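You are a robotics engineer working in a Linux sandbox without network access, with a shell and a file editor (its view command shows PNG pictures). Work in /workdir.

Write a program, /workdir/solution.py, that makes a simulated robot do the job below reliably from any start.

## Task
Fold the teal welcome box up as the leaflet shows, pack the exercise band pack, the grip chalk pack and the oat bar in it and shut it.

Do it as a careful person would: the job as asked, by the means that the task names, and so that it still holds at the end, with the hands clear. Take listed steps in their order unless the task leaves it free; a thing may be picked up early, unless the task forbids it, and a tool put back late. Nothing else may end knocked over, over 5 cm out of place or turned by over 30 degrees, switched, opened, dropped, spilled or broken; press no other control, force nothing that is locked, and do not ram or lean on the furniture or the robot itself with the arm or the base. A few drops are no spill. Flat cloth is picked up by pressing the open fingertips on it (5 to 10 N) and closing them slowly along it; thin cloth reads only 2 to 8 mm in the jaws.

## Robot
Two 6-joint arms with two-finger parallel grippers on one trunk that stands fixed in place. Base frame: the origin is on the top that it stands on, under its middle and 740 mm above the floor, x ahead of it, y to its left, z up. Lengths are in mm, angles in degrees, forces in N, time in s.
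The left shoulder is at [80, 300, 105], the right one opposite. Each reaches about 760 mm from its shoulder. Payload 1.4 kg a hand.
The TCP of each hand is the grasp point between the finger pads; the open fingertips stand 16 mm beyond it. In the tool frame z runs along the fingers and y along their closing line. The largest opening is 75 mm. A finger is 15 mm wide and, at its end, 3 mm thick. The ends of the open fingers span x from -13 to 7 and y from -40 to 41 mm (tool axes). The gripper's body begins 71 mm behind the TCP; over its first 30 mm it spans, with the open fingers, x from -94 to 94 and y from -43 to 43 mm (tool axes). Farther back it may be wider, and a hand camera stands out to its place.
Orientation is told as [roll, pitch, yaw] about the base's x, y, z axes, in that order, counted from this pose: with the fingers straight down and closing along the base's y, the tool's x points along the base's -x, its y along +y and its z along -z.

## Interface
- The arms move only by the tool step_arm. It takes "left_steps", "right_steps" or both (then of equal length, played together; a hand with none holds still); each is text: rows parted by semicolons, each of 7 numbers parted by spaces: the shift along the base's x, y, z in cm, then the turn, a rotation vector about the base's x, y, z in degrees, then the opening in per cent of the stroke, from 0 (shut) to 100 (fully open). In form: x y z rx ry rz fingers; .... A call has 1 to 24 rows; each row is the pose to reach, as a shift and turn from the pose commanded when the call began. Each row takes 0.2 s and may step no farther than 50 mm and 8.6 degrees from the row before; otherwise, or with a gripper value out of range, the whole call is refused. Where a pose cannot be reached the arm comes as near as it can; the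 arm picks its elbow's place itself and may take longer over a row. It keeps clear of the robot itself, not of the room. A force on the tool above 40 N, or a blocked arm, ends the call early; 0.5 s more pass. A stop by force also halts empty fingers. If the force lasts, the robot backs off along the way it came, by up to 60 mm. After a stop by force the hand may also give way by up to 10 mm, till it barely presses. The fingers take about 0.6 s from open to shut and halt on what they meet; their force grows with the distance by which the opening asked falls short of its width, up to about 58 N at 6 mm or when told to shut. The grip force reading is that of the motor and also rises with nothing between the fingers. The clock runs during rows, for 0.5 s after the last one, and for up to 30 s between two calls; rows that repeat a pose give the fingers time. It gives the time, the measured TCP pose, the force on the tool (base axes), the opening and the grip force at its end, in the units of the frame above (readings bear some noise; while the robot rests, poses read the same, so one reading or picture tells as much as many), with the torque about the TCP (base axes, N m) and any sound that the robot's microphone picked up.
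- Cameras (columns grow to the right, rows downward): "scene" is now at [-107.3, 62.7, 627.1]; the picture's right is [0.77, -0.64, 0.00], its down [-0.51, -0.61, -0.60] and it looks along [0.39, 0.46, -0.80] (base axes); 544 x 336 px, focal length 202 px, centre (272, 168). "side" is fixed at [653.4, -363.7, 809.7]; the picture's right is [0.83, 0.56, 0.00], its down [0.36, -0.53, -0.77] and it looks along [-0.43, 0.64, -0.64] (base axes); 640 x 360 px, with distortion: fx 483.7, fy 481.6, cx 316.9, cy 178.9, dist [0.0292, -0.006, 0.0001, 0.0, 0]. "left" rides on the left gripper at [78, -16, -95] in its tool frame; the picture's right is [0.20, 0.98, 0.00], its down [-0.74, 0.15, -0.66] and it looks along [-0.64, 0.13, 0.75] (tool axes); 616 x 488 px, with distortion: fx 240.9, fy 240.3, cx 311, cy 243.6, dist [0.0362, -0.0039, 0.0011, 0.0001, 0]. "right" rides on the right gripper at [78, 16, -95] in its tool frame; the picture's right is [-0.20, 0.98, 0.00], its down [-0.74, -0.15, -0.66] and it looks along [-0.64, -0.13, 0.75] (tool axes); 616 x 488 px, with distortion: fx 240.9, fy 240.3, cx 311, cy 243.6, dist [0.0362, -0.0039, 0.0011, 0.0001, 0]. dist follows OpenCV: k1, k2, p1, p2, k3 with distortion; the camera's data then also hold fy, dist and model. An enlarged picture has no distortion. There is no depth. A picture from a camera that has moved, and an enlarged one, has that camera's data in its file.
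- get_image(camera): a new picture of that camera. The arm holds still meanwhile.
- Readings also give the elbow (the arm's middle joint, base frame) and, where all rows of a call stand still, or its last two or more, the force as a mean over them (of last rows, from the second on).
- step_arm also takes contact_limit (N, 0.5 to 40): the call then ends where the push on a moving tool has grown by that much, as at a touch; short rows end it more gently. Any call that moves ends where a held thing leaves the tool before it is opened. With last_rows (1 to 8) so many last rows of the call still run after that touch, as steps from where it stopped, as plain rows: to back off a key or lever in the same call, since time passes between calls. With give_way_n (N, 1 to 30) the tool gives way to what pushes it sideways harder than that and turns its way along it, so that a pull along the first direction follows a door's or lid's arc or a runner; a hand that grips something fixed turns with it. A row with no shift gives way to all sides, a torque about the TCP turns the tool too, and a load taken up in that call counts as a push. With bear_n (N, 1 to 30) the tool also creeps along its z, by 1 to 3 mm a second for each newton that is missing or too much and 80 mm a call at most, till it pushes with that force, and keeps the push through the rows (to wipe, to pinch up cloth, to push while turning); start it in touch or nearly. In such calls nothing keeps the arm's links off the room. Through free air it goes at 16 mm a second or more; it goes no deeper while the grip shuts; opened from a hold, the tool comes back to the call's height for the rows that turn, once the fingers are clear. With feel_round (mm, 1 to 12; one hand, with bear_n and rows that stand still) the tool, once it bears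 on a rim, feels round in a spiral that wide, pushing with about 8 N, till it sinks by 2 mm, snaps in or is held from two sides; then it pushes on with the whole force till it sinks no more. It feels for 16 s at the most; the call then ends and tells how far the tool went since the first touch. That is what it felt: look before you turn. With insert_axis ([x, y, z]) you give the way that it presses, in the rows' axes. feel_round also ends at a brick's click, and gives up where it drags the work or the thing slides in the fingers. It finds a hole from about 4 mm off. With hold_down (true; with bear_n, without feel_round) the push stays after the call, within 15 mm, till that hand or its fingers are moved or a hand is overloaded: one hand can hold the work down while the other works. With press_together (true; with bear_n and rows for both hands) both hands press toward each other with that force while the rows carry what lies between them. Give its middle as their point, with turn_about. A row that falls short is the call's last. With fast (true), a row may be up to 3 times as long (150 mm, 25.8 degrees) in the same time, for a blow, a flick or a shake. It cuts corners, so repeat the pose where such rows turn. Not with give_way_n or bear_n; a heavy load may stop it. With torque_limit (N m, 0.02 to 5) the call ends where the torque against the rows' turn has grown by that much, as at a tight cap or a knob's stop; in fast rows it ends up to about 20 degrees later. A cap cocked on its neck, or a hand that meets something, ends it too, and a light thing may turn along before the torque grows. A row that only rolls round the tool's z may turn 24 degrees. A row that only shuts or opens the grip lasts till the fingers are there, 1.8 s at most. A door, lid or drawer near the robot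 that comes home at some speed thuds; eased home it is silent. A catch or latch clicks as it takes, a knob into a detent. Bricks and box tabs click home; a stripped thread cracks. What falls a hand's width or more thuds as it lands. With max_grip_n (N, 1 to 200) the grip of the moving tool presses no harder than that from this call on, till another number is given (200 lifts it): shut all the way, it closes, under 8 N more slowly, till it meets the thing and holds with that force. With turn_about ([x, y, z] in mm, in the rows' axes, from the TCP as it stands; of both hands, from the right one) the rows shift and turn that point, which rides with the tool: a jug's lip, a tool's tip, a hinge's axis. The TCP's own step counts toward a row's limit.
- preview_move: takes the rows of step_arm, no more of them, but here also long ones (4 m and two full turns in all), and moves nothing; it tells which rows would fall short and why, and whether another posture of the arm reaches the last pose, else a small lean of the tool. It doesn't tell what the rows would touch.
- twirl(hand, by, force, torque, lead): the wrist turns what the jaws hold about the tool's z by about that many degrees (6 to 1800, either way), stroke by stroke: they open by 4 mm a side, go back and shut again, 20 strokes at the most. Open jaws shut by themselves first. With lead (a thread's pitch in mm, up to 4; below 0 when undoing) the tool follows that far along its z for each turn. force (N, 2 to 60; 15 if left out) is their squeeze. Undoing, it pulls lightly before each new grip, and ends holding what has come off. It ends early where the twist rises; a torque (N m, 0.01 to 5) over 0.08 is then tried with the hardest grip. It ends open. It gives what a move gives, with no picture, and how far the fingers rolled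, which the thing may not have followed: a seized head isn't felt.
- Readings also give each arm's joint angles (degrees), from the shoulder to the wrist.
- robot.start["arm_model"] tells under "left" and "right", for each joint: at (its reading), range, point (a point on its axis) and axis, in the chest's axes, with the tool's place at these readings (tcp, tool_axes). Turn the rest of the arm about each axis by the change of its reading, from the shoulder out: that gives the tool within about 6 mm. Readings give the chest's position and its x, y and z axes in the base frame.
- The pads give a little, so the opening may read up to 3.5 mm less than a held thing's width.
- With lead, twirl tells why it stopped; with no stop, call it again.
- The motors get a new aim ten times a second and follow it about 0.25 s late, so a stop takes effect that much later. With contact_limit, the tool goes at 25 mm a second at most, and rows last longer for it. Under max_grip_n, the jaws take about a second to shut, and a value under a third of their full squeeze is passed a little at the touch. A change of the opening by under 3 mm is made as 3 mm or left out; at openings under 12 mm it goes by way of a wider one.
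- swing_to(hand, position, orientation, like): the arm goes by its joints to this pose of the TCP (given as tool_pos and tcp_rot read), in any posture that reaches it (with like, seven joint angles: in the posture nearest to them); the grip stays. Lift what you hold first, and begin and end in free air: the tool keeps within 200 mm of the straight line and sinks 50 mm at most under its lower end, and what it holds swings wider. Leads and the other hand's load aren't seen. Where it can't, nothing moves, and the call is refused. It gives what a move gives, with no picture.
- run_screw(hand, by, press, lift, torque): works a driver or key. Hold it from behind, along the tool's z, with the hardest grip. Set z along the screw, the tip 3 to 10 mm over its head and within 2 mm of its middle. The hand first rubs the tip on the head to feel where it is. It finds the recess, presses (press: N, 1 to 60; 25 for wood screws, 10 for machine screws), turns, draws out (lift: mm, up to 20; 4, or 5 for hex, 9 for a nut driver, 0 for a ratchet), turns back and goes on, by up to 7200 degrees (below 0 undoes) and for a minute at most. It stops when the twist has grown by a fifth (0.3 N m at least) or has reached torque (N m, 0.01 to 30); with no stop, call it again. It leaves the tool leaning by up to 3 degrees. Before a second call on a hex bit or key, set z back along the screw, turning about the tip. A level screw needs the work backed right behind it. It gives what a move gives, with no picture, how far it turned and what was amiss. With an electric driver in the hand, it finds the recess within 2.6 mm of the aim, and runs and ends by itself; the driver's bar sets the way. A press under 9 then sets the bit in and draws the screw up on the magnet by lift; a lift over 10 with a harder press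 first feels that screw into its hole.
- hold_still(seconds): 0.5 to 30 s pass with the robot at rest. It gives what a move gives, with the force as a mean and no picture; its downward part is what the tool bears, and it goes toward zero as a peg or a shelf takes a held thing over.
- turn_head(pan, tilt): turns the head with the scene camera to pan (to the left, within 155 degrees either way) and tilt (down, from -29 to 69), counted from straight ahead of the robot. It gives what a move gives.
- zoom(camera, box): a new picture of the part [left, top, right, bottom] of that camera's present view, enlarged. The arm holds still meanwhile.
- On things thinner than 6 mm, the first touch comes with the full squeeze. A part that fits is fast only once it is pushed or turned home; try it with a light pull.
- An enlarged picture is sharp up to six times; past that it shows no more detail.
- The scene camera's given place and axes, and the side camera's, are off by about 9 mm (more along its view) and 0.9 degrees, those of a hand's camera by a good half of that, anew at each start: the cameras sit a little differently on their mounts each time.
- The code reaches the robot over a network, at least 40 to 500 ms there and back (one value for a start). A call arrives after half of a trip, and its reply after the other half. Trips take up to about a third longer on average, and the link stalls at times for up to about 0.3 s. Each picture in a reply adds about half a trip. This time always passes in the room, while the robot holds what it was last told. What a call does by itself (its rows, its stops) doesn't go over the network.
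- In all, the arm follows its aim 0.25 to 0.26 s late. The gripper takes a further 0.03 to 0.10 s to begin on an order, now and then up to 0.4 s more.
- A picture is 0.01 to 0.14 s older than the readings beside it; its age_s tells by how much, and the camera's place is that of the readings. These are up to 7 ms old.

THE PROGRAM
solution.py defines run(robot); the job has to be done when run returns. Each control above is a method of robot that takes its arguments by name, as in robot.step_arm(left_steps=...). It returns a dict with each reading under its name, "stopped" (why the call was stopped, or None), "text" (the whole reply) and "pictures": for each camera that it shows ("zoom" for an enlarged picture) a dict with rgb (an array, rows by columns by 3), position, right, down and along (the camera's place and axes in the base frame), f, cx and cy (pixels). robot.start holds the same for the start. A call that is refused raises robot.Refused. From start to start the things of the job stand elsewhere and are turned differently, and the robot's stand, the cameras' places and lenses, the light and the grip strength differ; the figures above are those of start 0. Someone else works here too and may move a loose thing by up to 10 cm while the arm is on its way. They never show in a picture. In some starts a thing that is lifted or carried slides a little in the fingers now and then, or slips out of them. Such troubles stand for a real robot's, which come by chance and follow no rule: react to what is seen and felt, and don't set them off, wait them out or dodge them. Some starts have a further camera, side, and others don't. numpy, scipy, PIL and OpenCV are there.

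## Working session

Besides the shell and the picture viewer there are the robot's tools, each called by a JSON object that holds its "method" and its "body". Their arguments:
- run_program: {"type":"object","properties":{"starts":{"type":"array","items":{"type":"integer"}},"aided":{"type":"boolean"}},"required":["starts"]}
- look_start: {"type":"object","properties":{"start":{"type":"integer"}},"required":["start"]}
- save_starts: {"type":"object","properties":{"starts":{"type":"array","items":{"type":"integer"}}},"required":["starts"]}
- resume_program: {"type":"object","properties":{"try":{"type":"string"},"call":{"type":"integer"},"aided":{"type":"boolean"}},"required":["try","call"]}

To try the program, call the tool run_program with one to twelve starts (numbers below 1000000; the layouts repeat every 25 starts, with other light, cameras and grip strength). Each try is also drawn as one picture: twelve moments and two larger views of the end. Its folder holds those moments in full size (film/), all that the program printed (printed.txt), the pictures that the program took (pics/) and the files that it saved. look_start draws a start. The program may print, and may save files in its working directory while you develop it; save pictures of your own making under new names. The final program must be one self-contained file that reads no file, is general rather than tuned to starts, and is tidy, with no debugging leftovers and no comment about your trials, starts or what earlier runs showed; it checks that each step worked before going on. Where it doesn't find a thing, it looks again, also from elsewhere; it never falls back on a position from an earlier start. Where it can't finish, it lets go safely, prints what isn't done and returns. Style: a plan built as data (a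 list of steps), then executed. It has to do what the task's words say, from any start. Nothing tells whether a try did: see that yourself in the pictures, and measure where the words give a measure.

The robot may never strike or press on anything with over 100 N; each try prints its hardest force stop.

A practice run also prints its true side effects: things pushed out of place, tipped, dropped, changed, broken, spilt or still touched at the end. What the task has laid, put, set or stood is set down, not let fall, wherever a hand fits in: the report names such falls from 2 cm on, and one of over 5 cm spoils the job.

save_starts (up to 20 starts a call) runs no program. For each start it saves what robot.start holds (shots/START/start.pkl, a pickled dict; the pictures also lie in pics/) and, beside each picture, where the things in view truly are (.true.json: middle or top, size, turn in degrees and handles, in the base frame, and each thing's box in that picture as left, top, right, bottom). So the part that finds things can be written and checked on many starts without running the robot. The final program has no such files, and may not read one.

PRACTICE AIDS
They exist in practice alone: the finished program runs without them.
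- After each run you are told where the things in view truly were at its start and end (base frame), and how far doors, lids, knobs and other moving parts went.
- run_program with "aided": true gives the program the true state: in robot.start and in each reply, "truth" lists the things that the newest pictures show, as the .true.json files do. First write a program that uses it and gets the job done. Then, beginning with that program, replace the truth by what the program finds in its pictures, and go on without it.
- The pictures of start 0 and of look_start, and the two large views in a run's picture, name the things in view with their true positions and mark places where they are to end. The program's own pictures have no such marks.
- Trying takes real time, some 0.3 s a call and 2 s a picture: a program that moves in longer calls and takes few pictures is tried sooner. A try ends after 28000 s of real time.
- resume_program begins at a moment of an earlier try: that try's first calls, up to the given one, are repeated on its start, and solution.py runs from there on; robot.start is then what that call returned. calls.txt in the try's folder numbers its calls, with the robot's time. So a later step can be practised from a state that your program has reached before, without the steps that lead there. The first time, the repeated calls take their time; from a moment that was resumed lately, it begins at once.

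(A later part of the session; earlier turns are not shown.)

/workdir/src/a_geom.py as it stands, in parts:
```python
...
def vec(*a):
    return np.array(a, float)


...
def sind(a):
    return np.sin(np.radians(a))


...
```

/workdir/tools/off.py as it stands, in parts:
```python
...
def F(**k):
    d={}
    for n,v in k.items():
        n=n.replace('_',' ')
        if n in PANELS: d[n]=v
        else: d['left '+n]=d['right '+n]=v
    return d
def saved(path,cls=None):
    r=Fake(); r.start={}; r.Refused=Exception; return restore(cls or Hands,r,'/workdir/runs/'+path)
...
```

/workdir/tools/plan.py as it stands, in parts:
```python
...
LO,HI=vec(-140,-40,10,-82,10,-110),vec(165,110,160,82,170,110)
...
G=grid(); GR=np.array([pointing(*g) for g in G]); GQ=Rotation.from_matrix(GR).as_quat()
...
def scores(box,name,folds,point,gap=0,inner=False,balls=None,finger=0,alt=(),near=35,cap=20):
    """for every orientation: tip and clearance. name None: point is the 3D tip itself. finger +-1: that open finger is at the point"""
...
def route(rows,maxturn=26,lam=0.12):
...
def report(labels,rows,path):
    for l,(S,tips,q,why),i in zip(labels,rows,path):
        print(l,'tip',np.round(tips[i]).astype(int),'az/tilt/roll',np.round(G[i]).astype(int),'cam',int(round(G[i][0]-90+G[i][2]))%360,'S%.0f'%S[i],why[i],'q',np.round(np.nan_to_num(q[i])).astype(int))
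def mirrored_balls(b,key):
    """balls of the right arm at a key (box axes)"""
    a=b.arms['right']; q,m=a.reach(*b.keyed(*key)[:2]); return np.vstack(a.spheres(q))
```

```bash
cd /workdir; cat src/e_act.py src/f_fold.py src/dev.py exp/e15.py exp/e16.py; cat tools/off.py tools/plan.py tools/mont.py
```

```text
# ------------------------------------------------------------------- motions

BRINK = vec(300, 60, -90)
PLACE = vec(268, 0, 0)
PRESS_SPOTS = [vec(-x, y * s) for s in (1, -1) for x, y in (
    (0, 180), (0, 120), (30, 120), (-30, 120), (80, 105), (82, 55), (80, 0), (-82, 55), (-80, 105), (-140, 50), (-190, 50), (-190, 0), (-240, 30))]


def hand_axes(side, azimuth, tilt, roll=0):
    """Tool axes as given, or for side -1 their mirror image."""
    return pointing(side * azimuth, tilt, roll if side > 0 else 180 - roll)


class Hands(Eyes):
    """The basic motions."""

    side = 1

    def go(self, hand, p, R, grip=None):
        q, miss = self.arms[hand].reach(p, R)
        if miss > 8:
            raise Trouble(f"the {hand} arm does not reach {np.round(p)}")
        self.swing(hand, q, grip)

    def keyed(self, P, azimuth, tilt, roll=0, grip=None, push=(0, 0, 0)):
        """A pose for line, from a key in box axes. While side is -1, keys stand for their mirror image."""
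        mirror, B = vec(1, self.side, 1), rot_z(self.box[2])
        return self.to_base(P * mirror), B @ hand_axes(self.side, azimuth, tilt, roll), grip, B @ (push * mirror)

    def felt(self, hand):
        """Where the fingertips are, in the axes of keyed."""
        return rot_z(-self.box[2]) @ (self.arms[hand].tip()[0] - [*self.box[:2], 0]) * [1, self.side, 1]

    def move(self, hand, *keys, step=20, **options):
        return self.play(**{hand: self.arms[hand].line([self.keyed(*key) for key in keys], step)}, **options)

    def go_to(self, hand, *key):
        self.go(hand, *self.keyed(*key)[:3])

    def park(self, *hands):
        for h in hands:
            self.go(h, vec(230, 335 * SIGN[h], 70), hand_axes(SIGN[h], -90, 0, 0))

    def shove(self, goal):
        """Press the flat blank with both hands and slide it to goal (x, y, yaw), if two good spots to press are found."""
        def spot(point, t, z=0):
            x, y, yaw = self.box + (goal - self.box) * t
            return rot_z(yaw) @ vec(*point, 0) + [x, y, z]

        def fits(hand, point):
            ways = [spot(point, t) for t in np.linspace(0, 1, 5)]
            return all(125 < x < 312 and np.hypot(x - 60, y - 300 * SIGN[hand]) > 185 and -170 < y * SIGN[hand] < 330 for x, y, _ in ways)

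        pairs = [(a, b) for a in PRESS_SPOTS if fits("left", a) for b in PRESS_SPOTS if fits("right", b)
                 if min((spot(a, t) - spot(b, t))[1] for t in (0, 1)) > 130 and np.linalg.norm(a - b) > 200]
        if not pairs:
            return False
        points = dict(zip(HANDS, max(pairs, key=lambda pair: np.linalg.norm(pair[0] - pair[1]))))
        n = int(max(np.linalg.norm(spot(p, 1) - spot(p, 0)) for p in points.values()) / 14) + 1
        axes = {h: hand_axes(SIGN[h], -90, 14) for h in HANDS}
        for h in HANDS:
            self.go(h, spot(points[h], 0, 35), axes[h], 0)
        self.play(**{h: self.arms[h].line([(spot(p, 0, 10), axes[h]), (spot(p, 0, 1), axes[h], 0, -6 * EZ)], 8) for h, p in points.items()})
        for k in range(0, n, 4):
            rows = {}
            for h, p in points.items():
                z, ts = self.arms[h].tip()[0][2], np.arange(k + 1, min(k + 4, n) + 1) / n
                rows[h] = self.arms[h].line([(spot(p, t, z), axes[h], 0, 4 * unit(spot(p, t) - spot(p, t - 0.01)) - 7 * EZ) for t in ts])
            if self.play(**rows):
                break
        self.play(**{h: self.arms[h].line([(p, axes[h]), (p + EZ * 50, axes[h])]) for h in HANDS for p in [self.arms[h].tip()[0]]})
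        return True

    def lay_out(self):
        """Bring the flat blank between the arms, with one side over the table's edge."""
        near = vec(170, 200, 0)
        for _ in range(10):
            self.find_blank(near)
            way = BRINK - self.box
            way[2] = wrap(way[2])
            print(self.box, self.robot.angles()[:40])
            if (np.abs(way) < [7, 25, 5]).all():
                return
            if not any(self.shove(self.box + way * part) for part in (1.15, 1, 0.8, 0.6, 0.4, 0.2)):
                break
            self.park(*HANDS)
            near = vec(200, self.box[1] / 2, 0)
        raise Trouble("the flat box does not slide into place")


# ------------------------------------------------------------------- folding

def other(hand):
    return "right" if hand == "left" else "left"


def ramp(a, start, end):
    return float(np.clip((a - start) / (end - start), 0, 1))


def between(table, a):
    """The row of a table, less its first column, where that column is a."""
    table = np.array(table, float)
    return [np.interp(a, table[:, 0], column) for column in table.T[1:]]


def touching(name, folds, point, lean):
    """The key that sets the shut fingertips on the outer face of a panel, and that face's inward normal."""
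    R, t = panel_pose(name, folds)
    n, A = R @ EZ, pointing(*lean)
    return (R @ vec(*point, 0) + t - n * (6.5 * abs(n @ A[:, 0]) + 3 * abs(n @ A[:, 1])), *lean, 0, np.zeros(3)), n


class Folder(Hands):
    def pin(self, hand, x, y, azimuth, tilt, roll, force, height=45):
        """Hold the card down with the shut fingers."""
        lean, arm = (azimuth, tilt, roll, 0), self.arms[hand]
        self.go_to(hand, vec(x, y, height), *lean)
        self.move(hand, (vec(x, y, 13), *lean))
        self.trim(hand, within=2)
        self.move(hand, (vec(x, y, 4), *lean), (vec(x, y, 3), *lean, -6 * EZ), step=5)
        for _ in range(5):
            lack = force - self.reply[hand + "_ft_force"][2]
            if lack < 2:
                break
            self.play(**{hand: [(arm.aim, arm.grip, arm.push - min(lack, 6) * EZ)]})

    def unpin(self, hand, height=60):
        arm = self.arms[hand]
        p, R = arm.tip()
        self.play(**{hand: arm.line([(p, R), (p + EZ * 12, R), (p + EZ * height - R[:, 2] * [20, 20, 0], R)])})

    def sweep(self, hand, way, angles, force, most=12, chunk=3, tag=None):
        """Lead the fingertips along way(angle), which gives a key and the direction in which the card resists.

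        The push in that direction grows with the fingertips' lag. Returns the lag at the end."""
        parts = [angles[k:k + chunk] for k in range(0, len(angles), chunk)]
        for k, part in enumerate(parts + [angles[-1:]] * 3):
            keys = [way(a) for a in part]
            stopped = self.move(hand, *[(*key[:5], key[5] + force * along) for key, along in keys])
            key, along = keys[-1]
            lag = (key[0] - self.felt(hand)) @ along
            if tag: look(self,'%s %d f%.1f lag%.1f'%(tag,part[-1],force,lag),[hand])
            if stopped or (k >= len(parts) - 1 and (lag < 2 or force >= most)):
                break
            give = self.arms[hand].give(self.keyed(key[0], 0, 0, 0, None, along)[3])
            force = float(np.clip(force + 0.8 * lag / give, 0, most))
        return lag

    def carry(self, goal):
        """Take the box by its front wall and bring it toward goal (x, y, yaw), as far as a wrist can turn."""
        start, turn, options = self.box.copy(), wrap(goal[2] - self.box[2]), []

        def held(box, y, roll, z=37):
            return rot_z(box[2]) @ vec(-54, y, z) + [*box[:2], 0], pointing(box[2], 0, roll)

        for hand, y, roll, by in [(h, y, r, t) for h in HANDS for y in (-32, 32) for r in (0, 180) for t in (turn, turn - 360 * np.sign(turn))]:
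            arm, way = self.arms[hand], []
            q = arm.reach(*held(start, y, roll))[0]
            for t in np.linspace(0, 1, 19):
                box = start + vec(*(goal[:2] - start[:2]), by) * t
                q, miss = arm.solve(*held(box, y, roll), q)
                if miss > 1 or abs(q[5]) > 110 or self.clearance(hand, q) < 15:
                    break
                way.append(box)
            if way:
                options.append((abs(wrap(goal[2] - way[-1][2])) + np.linalg.norm(goal[:2] - way[-1][:2]) + abs(by) / 100, hand, y, roll, way))
        _, hand, y, roll, way = min(options, key=lambda option: option[0])
        arm, (p, R) = self.arms[hand], held(start, y, roll, 22)
        aside = rot_z(start[2]) @ EX * min(0, 22 - 57.5 * cosd(self.folds["front"]))
        self.go(hand, p + aside + 55 * EZ, R, 100)
        self.play(**{hand: arm.line([(p + aside, R), (p, R, 45), (p + 5 * EZ, R, 25), (p + 11 * EZ, R, 0), (p + 12 * EZ, R, 0)])})
        self.play(**{hand: arm.line([held(box, y, roll, 34) for box in way], 14, 5)})
        self.box = way[-1].copy()
        p, R = held(self.box, y, roll, 34)
        self.play(**{hand: arm.line([(p, R, 20), (p, R, 60), (p, R, 100), (p, R, 100), (p - rot_z(self.box[2]) @ EX * 10 + 50 * EZ, R)])})
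        self.park(hand)

    def dwell(self, seconds):
        """A crease that is held bent for a while springs back less."""
        self.note(self.robot.hold_still(seconds=seconds))

    def lift_front(self):
        """Lift the overhanging end of the front wall, so that it stays partly up."""
        def way(a):
            R, t = panel_pose("front", {"front": a})
            return (R @ vec(-102, 66, 4 * ramp(a, 10, 50) - 7) + t, 0, 60, 0, 0, np.zeros(3)), R @ EZ

        self.go_to("left", vec(-138, 66, 25), 0, 60, 0, 0)
        self.move("left", (vec(-132, 66, -20), 0, 60, 0), (vec(-102, 66, -18), 0, 60, 0))
        self.sweep("left", way, np.arange(3, 118, 6), 3, 7, tag='front')
        self.move("left", *[way(a)[0] for a in range(105, 34, -10)], (vec(-115, 60, 32), 0, 60, 0))
        self.folds["front"] = 60

    def lift_lid(self):
        """Lift the overhanging tuck, so that the back wall rises with the lid and stays partly up."""
        def way(a):
            folds, lean = {"back": a, "lid": min(a, 10)}, between([(0, 180, 60, 180), (70, 180, 58, 180), (120, 180, 40, 180)], a)
            R, t = panel_pose("tuck", folds)
            return (R @ vec(252, 62, 6 * ramp(a, 20, 60) - 9) + t, *lean, 0, np.zeros(3)), R @ EZ

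        self.go_to("right", vec(292, 62, 25), 180, 60, 180, 0)
        self.move("right", (vec(288, 62, -26), 180, 60, 180), (vec(252, 62, -24), 180, 60, 180))
        self.sweep("right", way, np.arange(0, 115, 6), 1, 3, tag='lid')
        self.dwell(3)
        self.move("right", *[way(a)[0] for a in range(105, 34, -10)], (vec(230, 40, 80), 180, 60, 180))
        self.folds["back"] = 60

    def wall_way(self, wall, a):
        lean = (0, 62, 0) if wall == "front" else (180, *between([(70, 62), (135, 42)], a), 180)
        return touching(wall, {wall: a}, (-98 if wall == "front" else 100, 0 if wall == "back" else 18), lean)

    def bend_wall(self, wall, hand):
        """Bend a wall that is partly up over as far as it goes."""
        P, *lean = self.wall_way(wall, 50)[0][:5]
        self.go_to(hand, P * [1.4, 1, 1], *lean)
        self.sweep(hand, lambda a: self.wall_way(wall, a), np.arange(51, 136, 6), 3, 7, tag=wall)
        self.folds[wall] = 135

    def let_up(self, wall, hand):
        P, *lean = self.wall_way(wall, 55)[0][:5]
        self.move(hand, *[self.wall_way(wall, a)[0] for a in range(135, 54, -10)], (P * [1.4, 1, 1.2], *lean))
        self.folds[wall] = 80

import pickle, os
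np.set_printoptions(suppress=True, precision=1, linewidth=200)
class Spy:
    def __init__(s,robot): s._r=robot; s.start=robot.start; s.Refused=robot.Refused; s.n=0; s.T={}; s.fresh=set(); s._up(robot.start)
    def _up(s,r):
        if r.get('truth'): s.fresh=set()
        for t in r.get('truth',[]):
            k=t['name'].replace('teal welcome box','').strip() or 'box'; s.T[k]=t; s.fresh.add(k)
        if r.get('stopped'): print('STOP call',s.n,r['stopped'][:90])
        for l in r.get('text','').split('\n'):
            if ':' not in l or not any(l.startswith(x) for x in ('clock','left_','right_','chest','head','left joints','right joints')):
                if l and l!='taken' and 'stops so far' not in l and 'stopped in row' not in l and 'times;' not in l and 'enlarged' not in l: print('  TEXT',s.n,l[:200])
        return r
    def __getattr__(s,name):
        def f(**kw):
            s.n+=1; return s._up(getattr(s._r,name)(**kw))
        return f
    def angles(s):
        b=s.T.get('box')
        if not b: return ''
        return 'box %d,%d,%d y%d t%s '%(*b['centre'],wrap(b['yaw']+90),b.get('tilt'))+' '.join('%s=%.0f'%(''.join(w[0] for w in n.split())+('' if n in s.fresh else '?'),t['now']) for n,t in sorted(s.T.items()) if 'now' in t and abs(t['now'])>1.5)
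def show(b,tag,hands=HANDS):
    for h in hands:
        a=b.arms[h]; p,R=a.pose(); p1,R1=a.pose(a.aim); t=p+R[:,2]*TIP
        print(tag,h[0],'#%d'%b.robot.n,'tip',t,'off',t-p1-R1[:,2]*TIP,'dq',a.q-a.aim,'F',np.array(b.reply[h+'_ft_force']),'gap',b.gap(h))
def save(b,name):
    r=b.robot; b.robot=None; rep=b.reply; b.reply={k:v for k,v in rep.items() if k!='pictures'}
    pickle.dump((b.__dict__|{'arms':{h:a.__dict__ for h,a in b.arms.items()}},r.n,r.T),open(name+'.pkl','wb')); b.robot=r; print('CHECKPOINT',name,'call',r.n)
def restore(cls,robot,path):
    d,n,T=pickle.load(open(path,'rb')); b=cls.__new__(cls); b.folds={}; b.__dict__.update(d); arms={}
    for h,x in d['arms'].items(): arms[h]=Arm.__new__(Arm); arms[h].push=np.zeros(3); arms[h].__dict__.update(x)
    b.arms=arms; b.robot=Spy(robot); b.robot.n=n; b.robot.T=T|b.robot.T; return b


def preview(b,h,poses):
    a=b.arms[h]; p0,R0=a.chain(a.told)[:2]
    t='; '.join(' '.join('%.3f'%v for v in (*(p-p0)/10,*rotvec(R@R0.T),a.grip)) for p,R in poses)
    b.robot.n+=1; return b.robot._r.preview_move(**{h+'_steps':t})['text']

def tipbox(b,h):
    p,R=b.arms[h].pose(); return rot_z(-b.box[2])@(p+R[:,2]*TIP-[*b.box[:2],0])
def look(b,tag,hands=(),at=(0,0,20),half=260):
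    b.close_up(b.to_base(*at),half)
    print(tag,'#%d'%b.robot.n,*['%s%s F%s g%.1f'%(h[0],b.felt(h),rot_z(-b.box[2])@np.array(b.reply[h+'_ft_force'])*[1,b.side,1],b.gap(h)) for h in hands],b.robot.angles())
def run(robot):
    b=Folder(Spy(robot)); L=b.arms['left']; A=b.arms['right']
    b.play(free=True,left=L.line([(vec(240,420,110),rot_z(30)@DOWN)]),right=A.line([(vec(250,-330,85),rot_z(60)@DOWN)]))
    b.lay_out()
    for h in HANDS:
        b.play(**{h:b.arms[h].line([(*b.arms[h].tip(),100)]*3)}); print(b.see_tips(h))
    for h in HANDS:
        b.survey(h,7); b.park(h)
    b.lay_out()
    print(b.box,b.head_err,L.err,A.err,len(b.views),sep='\n'); f=b.adjust(); print(f.cost,len(f.fun))
    save(b,'cal')
def run(robot):
    b=restore(Folder,robot,'/workdir/runs/039_start0/cal.pkl'); L=b.arms['left']; A=b.arms['right']
    b.pin('right',5,10,180,45,180,20); look(b,'pin',['right'])
    b.lift_front(); look(b,'rest',['right'])
    b.bend_wall('front','left')
    k,n=b.wall_way('front',135); p=b.felt('left')
    b.move('left',(p,*k[1:5],vec(4,0,-6)))
    b.unpin('right')
    b.move('left',(p,*k[1:5],vec(4,0,-11))); look(b,'hold',['left'])
    b.lift_lid(); look(b,'rest',['left'])
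    b.bend_wall('back','right'); b.dwell(25); look(b,'held',HANDS)
    b.let_up('back','right'); b.let_up('front','left'); b.park(*HANDS)
    b.observe({'front':8,'back':8,'lid':8,'tuck':5}); save(b,'walls')
import pickle,sys,glob
src=''.join(open(f).read() for f in sorted(glob.glob('/workdir/src/[a-z]_*.py'))+['/workdir/src/dev.py'])
exec(src)
class Fake: pass
def fake(n=0):
    r=Fake(); r.start=pickle.load(open(f'/workdir/shots/{n}/start.pkl','rb')); b=Hands(r); b.box=vec(236,0,0); return b
def F(**k):
    d={}
    for n,v in k.items():
        n=n.replace('_',' ')
        if n in PANELS: d[n]=v
        else: d['left '+n]=d['right '+n]=v
    return d
def saved(path,cls=None):
    r=Fake(); r.start={}; r.Refused=Exception; return restore(cls or Hands,r,'/workdir/runs/'+path)
import json
from PIL import Image
def loadpic(b,png):
    c=json.load(open(png[:-4]+'.json')); c={k:(np.array(v) if isinstance(v,list) else v) for k,v in c.items()}; c['rgb']=np.array(Image.open(png).convert('RGB'))
    return placed(c,*b.head_camera(c))
def overlay(cam,box,folds,balls=np.zeros((0,4)),s=2):
    im=cv2.resize(cam['rgb'],None,fx=s,fy=s,interpolation=cv2.INTER_CUBIC); v=in_box(cam,box)
    for u in project(v,rim_points(folds,seen_rims(v,folds,balls))[0]): cv2.circle(im,tuple(np.round(u*s-.5).astype(int)),1,(255,0,0),-1)
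    return im
def tipfor(name,folds,point,lean):
    R,t=panel_pose(name,folds); n=R@EZ; A=pointing(*lean)
    return R@vec(*point,0)+t-n*(6.5*abs(n@A[:,0])+3*abs(n@A[:,1]))
def rooms(b,hand,q,grip,folds,skip=18):
    p,R=b.arms[hand].tip(q); H=hand_points(hand,grip*.75); H=H[H[:,2]<-skip]; W=H@R.T+p
    on=np.where(W[:,0]<EDGE+3,W[:,2],np.hypot(W[:,0]-EDGE,np.maximum(W[:,2],0))).min()
    P=(W-[*b.box[:2],0])@rot_z(b.box[2]); best=(1e9,'',0)
    for name in PANELS:
        R,t=panel_pose(name,folds); Q=(P-t)@R; u,v=np.clip(Q[:,:2]*2+600.5,0,1199).astype(int).T
        d=np.hypot(OUTSIDE[name][v,u]+np.maximum(np.abs(Q[:,:2]).max(1)-300,0),Q[:,2]-1.5)-1.5; i=d.argmin()
        if d[i]<best[0]: best=(d[i],name,H[i])
    own,limbs=b.arms[hand].spheres(q); d=card_room((np.vstack([own[-2:],limbs[-4:]])[:,:3]-[*b.box[:2],0])@rot_z(b.box[2]),folds)-36
    if d<best[0]: best=(d,'ARM',(0,0,0))
    return best,on
def span(b,hand,key,foldlist,cont=False,skip=18):
    p,R,g,_=b.keyed(*key); a=b.arms[hand]; q,m=a.solve(p,R) if cont else a.reach(p,R); a.aim=q
    rs=[rooms(b,hand,q,g or 0,f,skip) for f in foldlist]
    print(hand[0],np.round(key[0]).astype(int),np.round(key[1:4]).astype(int),'q',np.round(q).astype(int),'MISS%.0f'%m if m>1 else '','clr%.0f'%b.clearance(hand,q),'T%.0f'%rs[0][1],
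      ' '.join('%.0f%s'%(r[0][0],'(%s@%d,%d,%d)'%(''.join(w[:2] for w in r[0][1].split()),*r[0][2]) if r[0][0]<8 else '') for r in rs))
exec(open('/workdir/tools/off.py').read())
import heapq
def ik(tip,R):
    """vectorised left-arm IK; tip (n,3) base, R (n,3,3)"""
    W=tip+R@vec(-43.9,0,-182.3); d=W[:,:2]-[60,300]; h=np.arctan2(d[:,1],d[:,0]); rad=np.hypot(*d.T)-20
    f=np.stack([np.cos(h),np.sin(h),0*h],1); n=np.stack([-np.sin(h),np.cos(h),0*h],1); z=R[:,:,2]
    pu=np.arctan2((z*f).sum(1),z[:,2])%(2*np.pi); q5=90+np.degrees(np.arcsin((z*n).sum(1)))
    a,c=rad-74*np.sin(pu),W[:,2]-105-74*np.cos(pu); D=np.hypot(a,c); L1,L2=264,252.2
    with np.errstate(invalid='ignore'):
        q2=np.degrees(np.arctan2(a,c)-np.arccos((L1**2+D**2-L2**2)/(2*L1*D))); el=180-np.degrees(np.arccos((L1**2+L2**2-D**2)/(2*L1*L2)))
    q3=el+13.8; q4=np.degrees(pu)-q2-q3
    ax5=f*np.cos(pu)[:,None]-np.outer(np.sin(pu),EZ); q6=np.degrees(np.arctan2(-(ax5*R[:,:,1]).sum(1),(ax5*R[:,:,0]).sum(1)))
    return np.stack([-np.degrees(h),q2,q3,q4,q5,q6],1),W
LO,HI=vec(-140,-40,10,-82,10,-110),vec(165,110,160,82,170,110)
def grid(step=10,tmax=66,hstep=15):
    out=[]
    for lx in np.arange(-70,71,step):
        for ly in np.arange(-70,71,step):
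            t=np.hypot(lx,ly)
            if t<=tmax:
                az=heading([lx,ly]) if t else 0
                out+=[(az,t,(c-az+90+180)%360-180) for c in range(0,360,hstep)]
    return np.array(out)
G=grid(); GR=np.array([pointing(*g) for g in G]); GQ=Rotation.from_matrix(GR).as_quat()
def pd(name,pose,P):
    R,t=pose; Q=(P-t)@R; uv=np.clip(Q[...,:2]*2+600.5,0,1199).astype(int)
    o=OUTSIDE[name][uv[...,1],uv[...,0]]+np.maximum(np.abs(Q[...,:2]).max(-1)-300,0)
    return o,Q[...,2]
def scores(box,name,folds,point,gap=0,inner=False,balls=None,finger=0,alt=(),near=35,cap=20):
    """for every orientation: tip and clearance. name None: point is the 3D tip itself. finger +-1: that open finger is at the point"""
    H=hand_points('left',gap); B=rot_z(box[2]); H=H-[0,finger*gap/2,0]
    H=H[(H[:,2]>-80)|(np.arange(len(H))%2==0)]
    if name:
        R,t=panel_pose(name,folds); n=R@EZ*(-1 if inner else 1); c=R@vec(*point,3 if inner else 0)+t
        tips=np.repeat(c[None],len(G),0)
    else: tips=np.repeat(np.array(point,float)[None],len(G),0)
    mid=lambda tips:tips-GR[:,:,1]*finger*gap/2
    q,W=ik(mid(tips)@B.T+[*box[:2],0],B@GR); ok=((q>LO)&(q<HI)).all(1)
    idx=np.nonzero(ok)[0]; S=np.full(len(G),-99.); why=['']*len(G)
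    P=np.einsum('nij,kj->nki',GR[idx],H).astype(np.float32)
    close=np.linalg.norm(H,axis=1)<near
    if name:
        o,z=pd(name,(R,t),P[:,close]+c); z=(3-z) if inner else z
        sh=np.where(o<1.5,z,-99).max(1); tips[idx]-=sh[:,None]*n
    P=P+tips[idx][:,None]
    best=np.full(len(idx),float(cap)); who=np.full(len(idx),'',object)
    def upd(d,w):
        m=d<best; best[m]=d[m]; who[m]=w
    if name: upd(cap+2-sh*1.0,'shift')
    far=H[:,2]<-17
    for f in (folds,*alt):
      for k in PANELS:
        pose=panel_pose(k,f)
        sel=(np.linalg.norm(H,axis=1)>near+12) if k==name else far if (not name) else np.ones(len(H),bool)
        o,z=pd(k,pose,P[:,sel]); d=np.hypot(o,z-1.5)-1.5
        if not name: d=d*np.maximum(1,50/np.maximum(-H[sel,2],1))
        upd(d.min(1)+(6 if k==name else 0),k)
    upd(P[:,H[:,2]<-50,2].min(1),'table')
    Pb=P[:,::5]@B.T+[*box[:2],0]
    ob=np.vstack([POST_BALLS[:8]]+([balls] if balls is not None else []))
    for bl in ob: upd(np.minimum(np.linalg.norm(Pb-bl[:3],axis=2).min(1),np.linalg.norm(W[idx]-bl[:3],axis=1)-45)-bl[3],'robot')
    S[idx]=best
    for i,w in zip(idx,who): why[i]=w
    return S,tips,q,why
def route(rows,maxturn=26,lam=0.12):
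    val=None; back=[]
    for S,*_ in rows:
        gain=np.where(S>-50,S-np.maximum(0,10-S)*3,-1e4)
        if val is None: val=gain; continue
        a=np.nonzero(val>-5e3)[0]; D=np.degrees(2*np.arccos(np.clip(np.abs(GQ@GQ[a].T),0,1)))
        T=val[a][None]-lam*D-0.004*D*D-1e4*(D>maxturn); j=T.argmax(1); back.append(a[j]); val=T.max(1)+gain
    path=[val.argmax()]
    for bk in back[::-1]: path.append(bk[path[-1]])
    return path[::-1]
def report(labels,rows,path):
    for l,(S,tips,q,why),i in zip(labels,rows,path):
        print(l,'tip',np.round(tips[i]).astype(int),'az/tilt/roll',np.round(G[i]).astype(int),'cam',int(round(G[i][0]-90+G[i][2]))%360,'S%.0f'%S[i],why[i],'q',np.round(np.nan_to_num(q[i])).astype(int))
def mirrored_balls(b,key):
    """balls of the right arm at a key (box axes)"""
    a=b.arms['right']; q,m=a.reach(*b.keyed(*key)[:2]); return np.vstack(a.spheres(q))
import sys,glob
from PIL import Image, ImageDraw
# mont.py run pattern cols width [first last]
run=sys.argv[1]; pat=sys.argv[2] if len(sys.argv)>2 else '*'; cols=int(sys.argv[3]) if len(sys.argv)>3 else 3; W=int(sys.argv[4]) if len(sys.argv)>4 else 544
if run=='last': run=sorted(glob.glob('runs/*'))[-1]
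elif not run.startswith('runs'): run=sorted(glob.glob('runs/'+run+'*'))[-1]
fs=[]
for p in pat.split(','): fs+=glob.glob(f'{run}/{p}') if '.' in p else glob.glob(f'{run}/pics/*{p}*.png')
fs=sorted(f for f in set(fs) if '/000_' not in f)
if len(sys.argv)>5: fs=eval('fs['+sys.argv[5]+']')
ims=[Image.open(f).convert('RGB') for f in fs]; ims=[i.resize((W,int(i.height*W/i.width)),Image.LANCZOS) for i in ims]
rows=[ims[i:i+cols] for i in range(0,len(ims),cols)]
im=Image.new('RGB',(W*min(cols,len(ims)),sum(max(i.height for i in r) for r in rows))); y=0;k=0
for r in rows:
    for j,i in enumerate(r):
        ImageDraw.Draw(i).text((3,3),fs[k].split('/')[-1][:-4],fill=(255,255,0)); k+=1
        im.paste(i,(j*W,y))
    y+=max(i.height for i in r)
im.save('tmp/m.png'); print(run,len(fs),im.size)
```

```bash
cd /workdir; ls runs/040_start0 runs/040_start0/pics | head -80; cat tmp/t1.py; ls tmp | head -50; sed -n 1,200p runs/023_start0/solution.py | grep -n "def scoop" ; grep -n -A40 "def scoop" runs/023_start0/solution.py
```

```text
runs/040_start0:
calls.txt
film
film.png
pics
printed.txt
solution.py
walls.pkl

runs/040_start0/pics:
100_zoom.json
100_zoom.png
110_zoom.json
110_zoom.png
115_zoom.json
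115_zoom.png
117_zoom.json
117_zoom.png
119_zoom.json
119_zoom.png
121_zoom.json
121_zoom.png
124_zoom.json
124_zoom.png
126_zoom.json
126_zoom.png
128_zoom.json
128_zoom.png
130_zoom.json
130_zoom.png
134_zoom.json
134_zoom.png
136_zoom.json
136_zoom.png
138_zoom.json
138_zoom.png
140_zoom.json
140_zoom.png
142_zoom.json
142_zoom.png
147_zoom.json
147_zoom.png
151_zoom.json
151_zoom.png
154_zoom.json
154_zoom.png
156_zoom.json
156_zoom.png
158_zoom.json
158_zoom.png
160_zoom.json
160_zoom.png
162_zoom.json
162_zoom.png
165_zoom.json
165_zoom.png
168_zoom.json
168_zoom.png
172_zoom.json
172_zoom.png
174_zoom.json
174_zoom.png
176_zoom.json
176_zoom.png
178_zoom.json
178_zoom.png
180_zoom.json
180_zoom.png
183_zoom.json
183_zoom.png
189_zoom.json
189_zoom.png
exec(open('tools/plan.py').read())
import time
b=saved('039_start0/cal.pkl',Folder); b.box=vec(255,0,0); a=b.arms['left']; a.err[:]=0
for key in ((vec(0,100,30),-90,30,0),(vec(0,50,30),0,30,-90),(vec(60,80,30),-60,50,-70)):
    p,R=b.keyed(*key)[:2]; print(a.reach(p,R)[0],ik(p[None],R[None])[0])
t=time.time()
for wall,x in (('back',84),('front',-84)):
    es=[0,20,40,60,80,100,120,140,160]
    rows=[scores(b.box,'left %s ear'%wall,{**F(front=80,back=78),'left %s ear'%wall:e},(x,124)) for e in es]
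    report(es,rows,route(rows)); print(time.time()-t)
008_start17.pkl
008_start7.pkl
a.py
all_scene0.png
all_scene1.png
all_side0.png
all_side1.png
b.py
c.py
d.py
leaf.png
m.png
m1.png
r.png
t1.py
t2.py
818:    def scoop(self, hand, edge, inward, lean):
819-        """Set the fingertips on the table before a cut edge and press them against it. Returns where they are."""
820-        start = edge - 11 * inward
821-        self.go_to(hand, start + 30 * EZ, *lean)
822-        self.move(hand, (start + 10 * EZ, *lean))
823-        self.trim(hand)
824-        self.move(hand, (start + 3 * EZ, *lean), (start, *lean, -2 * EZ), step=5)
825-        z = self.felt(hand)[2] * EZ
826-        self.move(hand, (edge - inward + z, *lean, 4 * inward - 2 * EZ), step=2.5)
827-        return self.felt(hand)
828-
829-    def raise_front(self, hand):
830-        lean = (0, 5, 180, 0)
831-        at = self.scoop(hand, vec(-111.5, 45, 0), EX, lean)
832-        look(self,'edge',[hand])
833-        keys = []
834-        for a in range(4, 141, 4):
835-            R = panel_pose("front", {"front": a})[0]
836-            tip = on_panel("front", {"front": a}, -111, 45, 0) + [-2.5, 0, at[2]]
837-            keys.append((tip, *lean, R @ vec(4.5, 0, crease_torque(170, a) / 57)))
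838-        for k in (0,6,12,18,24,30):
839-            self.move(hand, *keys[k:k+6]); look(self,'a%d'%(k*4+24),[hand])
840-        self.robot.hold_still(seconds=20); look(self,'held',[hand])
841-        self.move(hand, (keys[-1][0] + [-15, 0, 12], *lean), (vec(-55, 45, 70), *lean), (vec(-90, 60, 75), *lean))
842-
843-    def raise_back(self, hand):
844-        def key(a, r, azimuth, tilt, roll):
845-            R = panel_pose("back", {"back": a})[0]
846-            return on_panel("back", {"back": a}, 54 + r, 68, -3), azimuth, tilt, roll, 0, R @ vec(0, 0, crease_torque(170, a) / r)
847-
848-        self.go_to(hand, vec(180, 160, 40), -85, 80, 35, 0)
849-        self.move(hand, (vec(180, 150, -24), -85, 85, 40), (vec(180, 70, -24), -85, 85, 40)); look(self,'under',[hand])
850-        way = np.array([(0, 124, -85, 85, 40), (25, 115, -88, 85, 30), (45, 105, -92, 80, 20), (65, 90, -100, 72, 10), (85, 60, -112, 62, 0),
851-                        (100, 47, -115, 56, 0), (139, 46, -115, 45, 0)])
852-        keys = [key(a, *(np.interp(a, way[:, 0], column) for column in way.T[1:])) for a in np.linspace(0, 139, 24)]
853-        for k in range(0,24,4):
854-            self.move(hand, *keys[k:k+4]); look(self,'a%d'%((k+3)*139/23),[hand])
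855-        self.move(hand, *[(key(a, 46, 0, 0, 0)[0], -115, 50, 0) for a in (120, 100, 80)], (vec(90, 100, 42), -115, 50, 0), (vec(105, 165, 50), -110, 50, 0))
856-
857-import pickle, os
858-np.set_printoptions(suppress=True, precision=1, linewidth=200)
```

View /workdir/start0/pics/000_side.png

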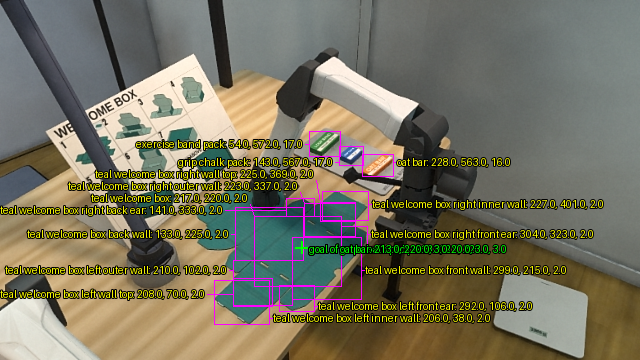

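View /workdir/runs/040_start0/pics/189_zoom.png

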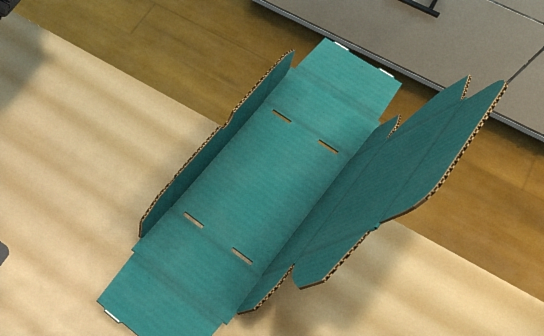

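View /workdir/tmp/leaf.png

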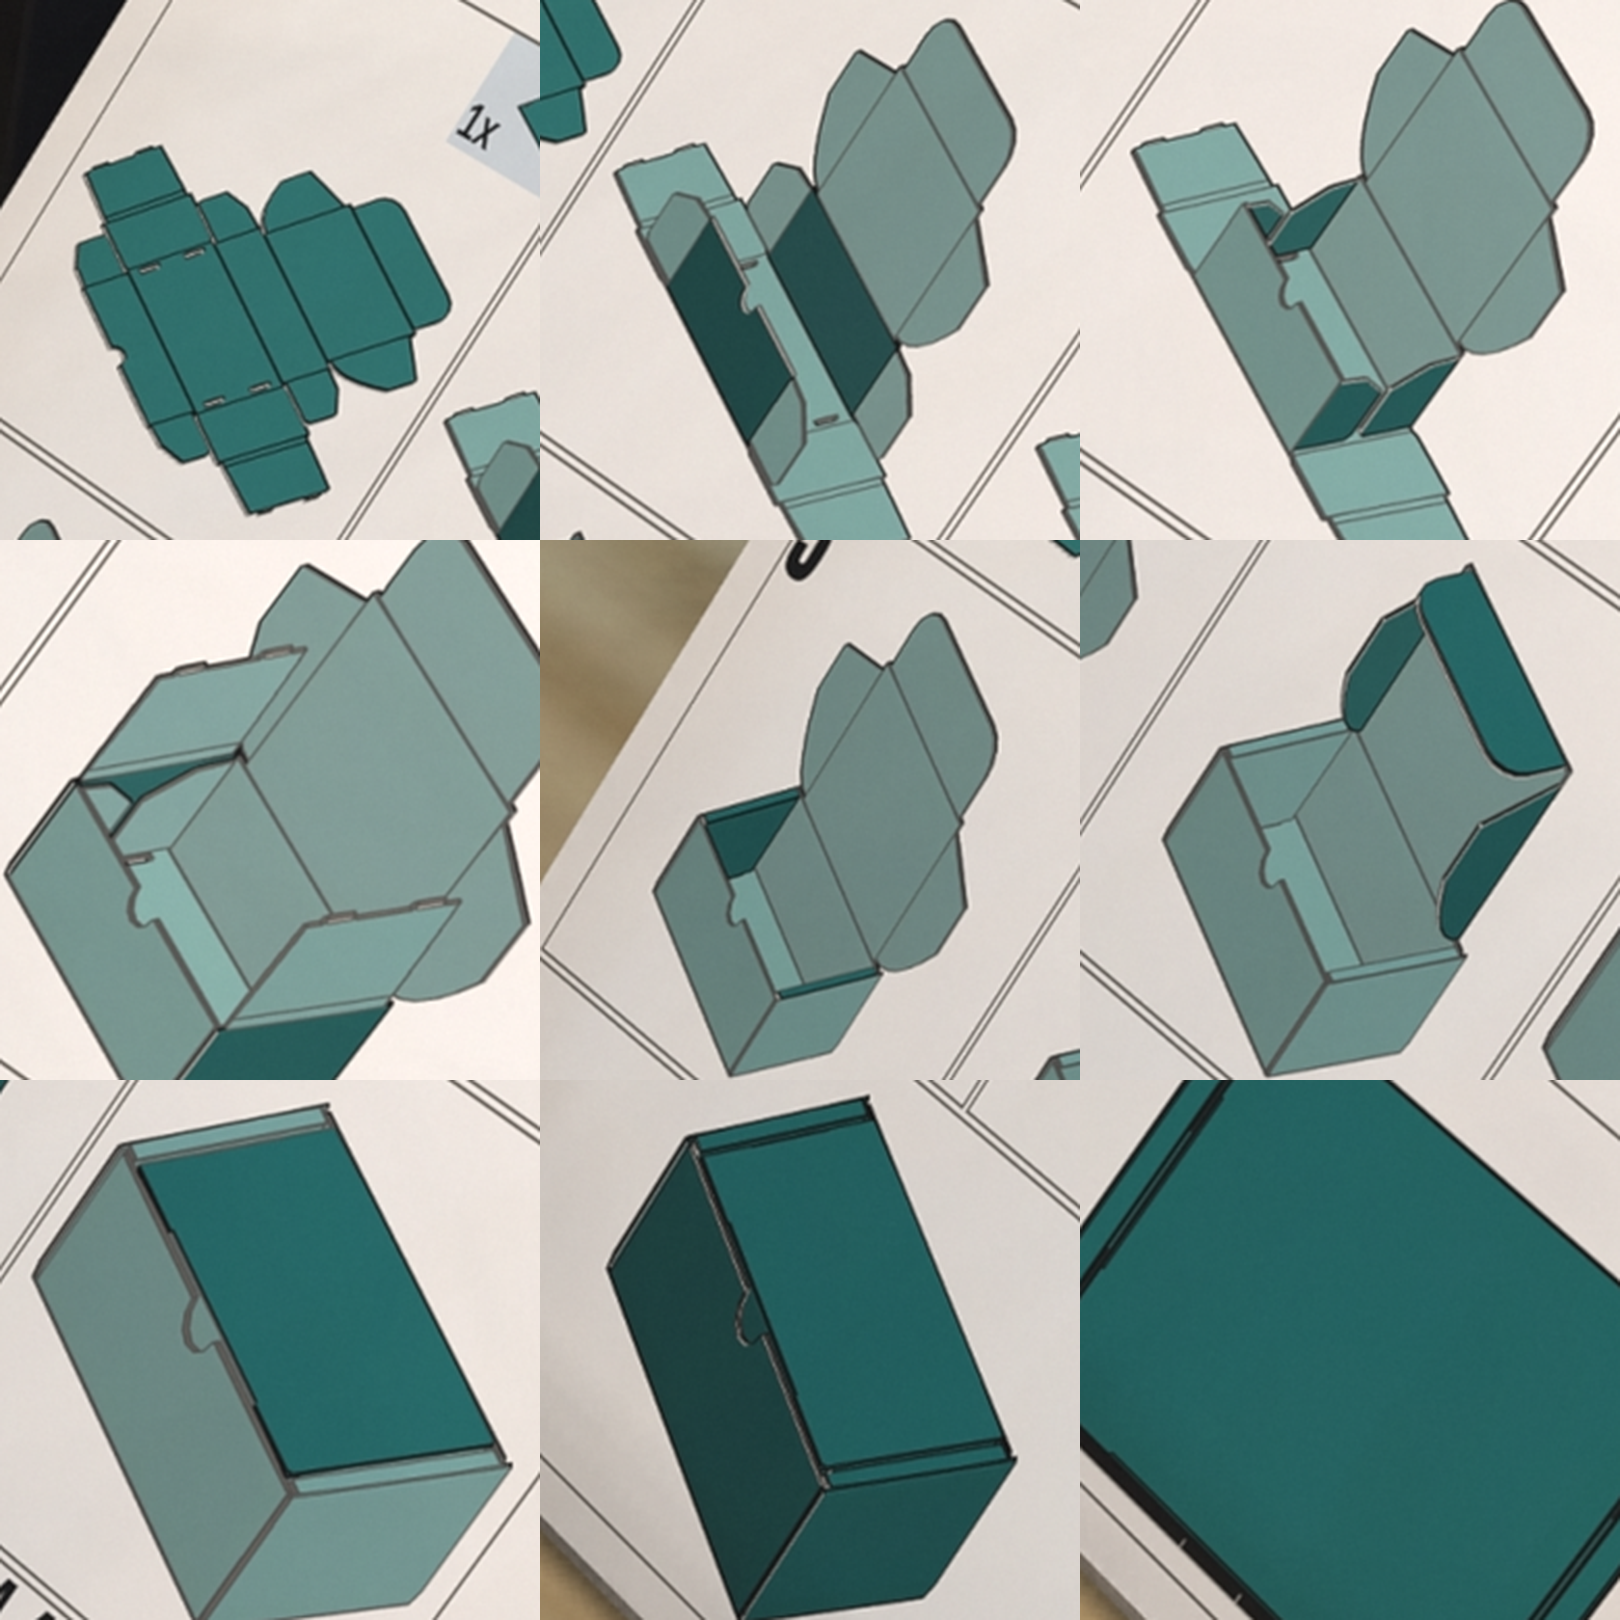

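```bash
cd /workdir; cat runs/040_start0/printed.txt | cut -c1-200 | tail -60
```

```text
pin #90 r[ 8.6  4.3 -1. ] F[ 0.9 -1.3 19.4] g0.0 box 307,61,1 y-92 t0 
front 15 f3.0 lag1.1 #94 l[-100.6   66.1    4.6] F[ 0.7  0.5 -6.6] g0.0 box 307,61,2 y-92 t0 fw=15
front 33 f3.2 lag2.0 #96 l[-95.2  65.9  18.5] F[-0.9 -0.5 -6. ] g0.0 box 307,61,2 y-92 t0 fw=30
front 51 f3.5 lag1.8 #98 l[-86.2  66.5  31.3] F[-3.2  1.5 -5.2] g0.0 box 307,61,2 y-92 t0 fw=47
front 69 f3.8 lag1.5 #100 l[-75.   65.9  39.7] F[-5.1  4.4 -4.9] g0.0 box 307,61,1 y-93 t0 fw=64
front 87 f4.1 lag-0.8 #102 l[-59.9  66.4  44.9] F[-6.2  3.4 -3.1] g0.0 box 307,61,1 y-93 t0 fw=84
front 105 f3.8 lag-0.4 #104 l[-46.8  66.4  44.3] F[-5.1  3.5 -1. ] g0.0 box 307,61,1 y-93 t0 fw=101
front 117 f3.7 lag-0.8 #106 l[-37.7  66.7  41.5] F[-5.   1.9 -0.5] g0.0 box 307,61,1 y-93 t0 fw=114
rest #108 r[ 8.6  3.6 -0.9] F[-1.2  0.2 18.9] g0.0 box 307,61,1 y-93 t0 fw=57
front 63 f3.0 lag-5.2 #111 l[-73.6  16.6  42.7] F[-3.4  3.5 -1.2] g0.0 box 307,61,1 y-93 t0 fw=68
front 81 f1.8 lag-2.1 #113 l[-62.2  17.9  46.1] F[-3.5  2.8 -1.8] g0.0 box 307,61,1 y-93 t0 fw=83
front 99 f1.0 lag1.7 #115 l[-51.1  18.4  46.1] F[-4.   3.3  0.4] g0.0 box 307,61,1 y-93 t0 fw=97
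front 117 f2.1 lag0.7 #117 l[-36.3  18.2  41.3] F[-3.7  2.8  1.7] g0.0 box 307,61,1 y-93 t0 fw=116
front 135 f2.6 lag1.7 #119 l[-25.9  17.7  35.3] F[-4.6 -0.4  3.7] g0.0 box 307,61,1 y-93 t0 fw=132
hold #123 l[-30.6  18.2  26.4] F[-0.8 -0.5  6.1] g0.0 box 307,61,2 y-93 t0 fw=135
lid 12 f1.0 lag-1.5 #127 r[244.5  64.5  57.8] F[ 1.8 -0.  -2.4] g0.0 box 307,61,3 y-93 t1 bw=10 fw=137 lfe=-3 l=8 rfe=-3 tf=2
lid 30 f0.8 lag-0.4 #129 r[218.9  64.2 115.4] F[ 1.7  1.3 -2. ] g0.0 box 306,61,5 y-93 t3 bw=20 fw=139 lfe=-5 l=13 rfe=-5 tf=4
lid 48 f0.7 lag2.9 #131 r[173.7  65.  156.7] F[ 0.8  0.8 -2.5] g0.0 box 306,60,7 y-93 t6 bw=35 fw=140 lfe=-8 l=13 rfe=-8 tf=4
lid 66 f1.3 lag-0.8 #133 r[115.   63.4 188.9] F[ 1.9 -0.4 -1.8] g0.0 box 306,60,8 y-93 t7 bw=55 fw=140 lfe=-8 l=12 rfe=-8 tf=4
lid 84 f1.0 lag0.4 #135 r[ 55.3  63.5 197.1] F[ 2.8 -3.6 -2.3] g0.0 box 307,59,7 y-92 t5 bw=76 fw=139 lfe=-7 l=11 rfe=-7 tf=4
lid 102 f1.2 lag-1.1 #137 r[ -5.6  63.  184.9] F[ 3.5 -3.3 -1.9] g0.0 box 307,59,5 y-92 t4 bw=98 fw=138 lfe=-5 l=10 rfe=-5 tf=3
lid 114 f0.7 lag-1.5 #139 r[-42.6  62.7 168.1] F[ 4.5 -3.  -1.2] g0.0 box 307,59,3 y-92 t1 bw=112 fw=136 lfe=-4 l=9 rfe=-4 tf=3
rest #142 l[-33.8  18.1  19.7] F[-2.2 -0.   6.2] g0.0 box 306,58,2 y-92 t0 bw=59 fw=136 lfe=-3 rfe=-3
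back 63 f3.0 lag-6.1 #145 r[75.4  0.8 48.3] F[ 1.2  0.6 -2.7] g0.0 box 306,58,2 y-92 t0 bw=68 fw=136 lfe=-3 rfe=-3
back 81 f1.6 lag-0.9 #147 r[64.   1.6 48.4] F[ 1.2  0.6 -1.7] g0.0 box 306,58,2 y-92 t0 bw=80 fw=136 lfe=-3 rfe=-3
back 99 f1.3 lag0.2 #149 r[49.7  1.2 48.4] F[ 3.1 -1.8  0.6] g0.0 box 306,58,2 y-92 t0 bw=98 fw=136 lfe=-3 rfe=-3
back 117 f1.4 lag2.1 #151 r[36.9  1.4 44.7] F[ 3.7 -2.7  0.8] g0.0 box 306,58,1 y-92 t0 bw=114 fw=136 lfe=-3 rfe=-3
back 135 f2.9 lag-0.1 #153 r[22.5  0.5 35.1] F[ 3.4 -2.5  2.6] g0.0 box 306,58,1 y-92 t0 bw=135 fw=136 lfe=-3 rfe=-3
held #155 l[-33.9  17.5  19.3] F[-2.1 -0.7  6.5] g0.0 r[22.6  0.  34.3] F[ 3.5 -2.7  1.8] g0.0 box 306,58,1 y-92 t0 bw=135 fw=136 lfe=-3 rfe=-3
  seen #160 [296.   29.6 -97.1] f=83(0.3,36/36) b=76(0.4,1/1) l=1(0.5,3/4) t=1(0.5,44/47) | box 300,34,2 y-97 t0 bw=76 fw=83
CHECKPOINT walls call 160
```

```bash
cd /workdir; cat > tmp/t1.py <<'E'
exec(open('tools/plan.py').read())
b=saved('039_start0/cal.pkl',Folder); b.box=vec(262,0,0)
for a in b.arms.values(): a.err[:]=0
f0=F(front=80,back=78)
for pt in ((-10,30,3),(0,20,3),(-10,50,3)):
    S,tips,q,why=scores(b.box,None,{**f0,**F(front_ear=90,back_ear=90)},pt,alt=[f0],cap=40)
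    m=np.minimum(q-LO,HI-q).min(1); o=np.argsort(-(np.minimum(S,25)+np.minimum(np.nan_to_num(m),15)*.3-G[:,0]*0+0.15*G[:,1]*-sind(G[:,0])))[:6]
    for i in o: print(pt,np.round(G[i]),S[i].round(),why[i],np.round(q[i]))
E
python3 tmp/t1.py
```

```text
(-10, 30, 3) [   0.    0. -180.] 24.0 right front ear [59. 25. 99. 56. 90. 31.]
(-10, 30, 3) [-90.  10. -90.] 22.0 front [ 56.  17. 109.  46.  84.  34.]
(-10, 30, 3) [-135.   14.  -75.] 20.0 front [ 54.  19. 106.  53.  76.  66.]
(-10, 30, 3) [-117.   22.  -78.] 18.0 lid [ 49.  14. 113.  44.  69.  54.]
(-10, 30, 3) [-117.   22.  -63.] 18.0 lid [ 48.  16. 111.  44.  69.  40.]
(-10, 30, 3) [-90.  20. -90.] 18.0 front [ 52.  10. 119.  36.  78.  36.]
(0, 20, 3) [-90.  20. -90.] 23.0 lid [ 52.  13. 115.  36.  78.  36.]
(0, 20, 3) [ -90.   10. -105.] 24.0 lid [ 57.  18. 107.  46.  85.  48.]
(0, 20, 3) [ -90.   20. -105.] 22.0 left front ear [ 53.  11. 117.  35.  78.  50.]
(0, 20, 3) [-90.  10. -90.] 24.0 lid [ 55.  20. 105.  47.  84.  34.]
(0, 20, 3) [-90.  30. -90.] 20.0 left back ear [ 48.   7. 125.  25.  71.  38.]
(0, 20, 3) [  0.  30. -90.] 19.0 front [ 62.  11. 119.  35. 116. -58.]
(-10, 50, 3) [   0.    0. -180.] 24.0 front [ 57.  21. 104.  55.  90.  33.]
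(-10, 50, 3) [180.  10.   0.] 19.0 lid [53. 27. 96. 63. 82. 38.]
(-10, 50, 3) [180.  10. -15.] 19.0 lid [54. 25. 99. 62. 82. 51.]
(-10, 50, 3) [-135.   14.  -45.] 17.0 left back ear [ 49.  20. 106.  54.  76.  40.]
(-10, 50, 3) [-90.  10. -90.] 16.0 left front ear [ 54.  14. 113.  45.  84.  36.]
(-10, 50, 3) [180.  10. -30.] 15.0 front [ 55.  23. 101.  62.  82.  65.]
```

```bash
cd /workdir; cat > tmp/t1.py <<'E'
exec(open('tools/plan.py').read())
b=saved('039_start0/cal.pkl',Folder); b.box=vec(262,0,0)
for a in b.arms.values(): a.err[:]=0
b.side=-1; balls=mirrored_balls(b,(vec(0,30,3),-90,28,-90)); b.side=1
for wall,x in (('back',86),('front',-86)):
    es=[0,25,50,75,100,125,150,165]
    rows=[scores(b.box,'left %s ear'%wall,{**F(front=82,back=78),'left back ear':90,'left %s ear'%wall:e},(x,122),balls=balls) for e in es]
    report(es,rows,route(rows))
E
python3 tmp/t1.py
```

```text
0 tip [ 68 122  31] az/tilt/roll [-99  61 -51] cam 120 S16 table q [  8  19 116  49  29  54]
25 tip [ 51 121  35] az/tilt/roll [-81  61 -54] cam 135 S15 left wing q [  8  -1 141  11  34  21]
50 tip [ 36 113  38] az/tilt/roll [-59  58 -61] cam 150 S18 shift q [ 19 -21 158  -8  57  -5]
75 tip [27 98 40] az/tilt/roll [-59  58 -61] cam 150 S20 shift q [ 24 -22 158 -10  60  -9]
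100 tip [24 82 41] az/tilt/roll [-45  57 -60] cam 165 S20 shift q [ 37 -25 160 -11  83 -25]
125 tip [29 67 40] az/tilt/roll [-31  58 -59] cam 180 S20  q [ 49 -21 160 -16 105 -41]
150 tip [39 55 37] az/tilt/roll [-22  54 -53] cam 195 S17 back q [ 52 -14 152  -7 114 -56]
165 tip [48 50 36] az/tilt/roll [-22  54 -53] cam 195 S9 back q [ 51 -12 151  -9 113 -55]
0 tip [-66 122  32] az/tilt/roll [ -90   50 -105] cam 75 S16 shift q [ 27 -35 156  31  47  67]
25 tip [-47 120  35] az/tilt/roll [ -90   50 -105] cam 75 S19 shift q [ 25 -29 153  30  46  69]
50 tip [-34 113  37] az/tilt/roll [ -90   50 -105] cam 75 S18 shift q [ 26 -25 150  27  46  68]
75 tip [-24 100  38] az/tilt/roll [ -90   50 -105] cam 75 S18 shift q [ 29 -22 149  24  48  65]
100 tip [-22  83  38] az/tilt/roll [ -90   50 -105] cam 75 S19 shift q [ 33 -20 148  19  50  60]
125 tip [-25  68  38] az/tilt/roll [ -90   50 -105] cam 75 S18 shift q [ 37 -19 148  16  52  56]
150 tip [-35  56  36] az/tilt/roll [-104   41  -91] cam 75 S18 shift q [ 41  -8 134  32  54  56]
165 tip [-44  51  35] az/tilt/roll [-104   41  -91] cam 75 S10 front q [ 43  -9 135  30  55  54]
```

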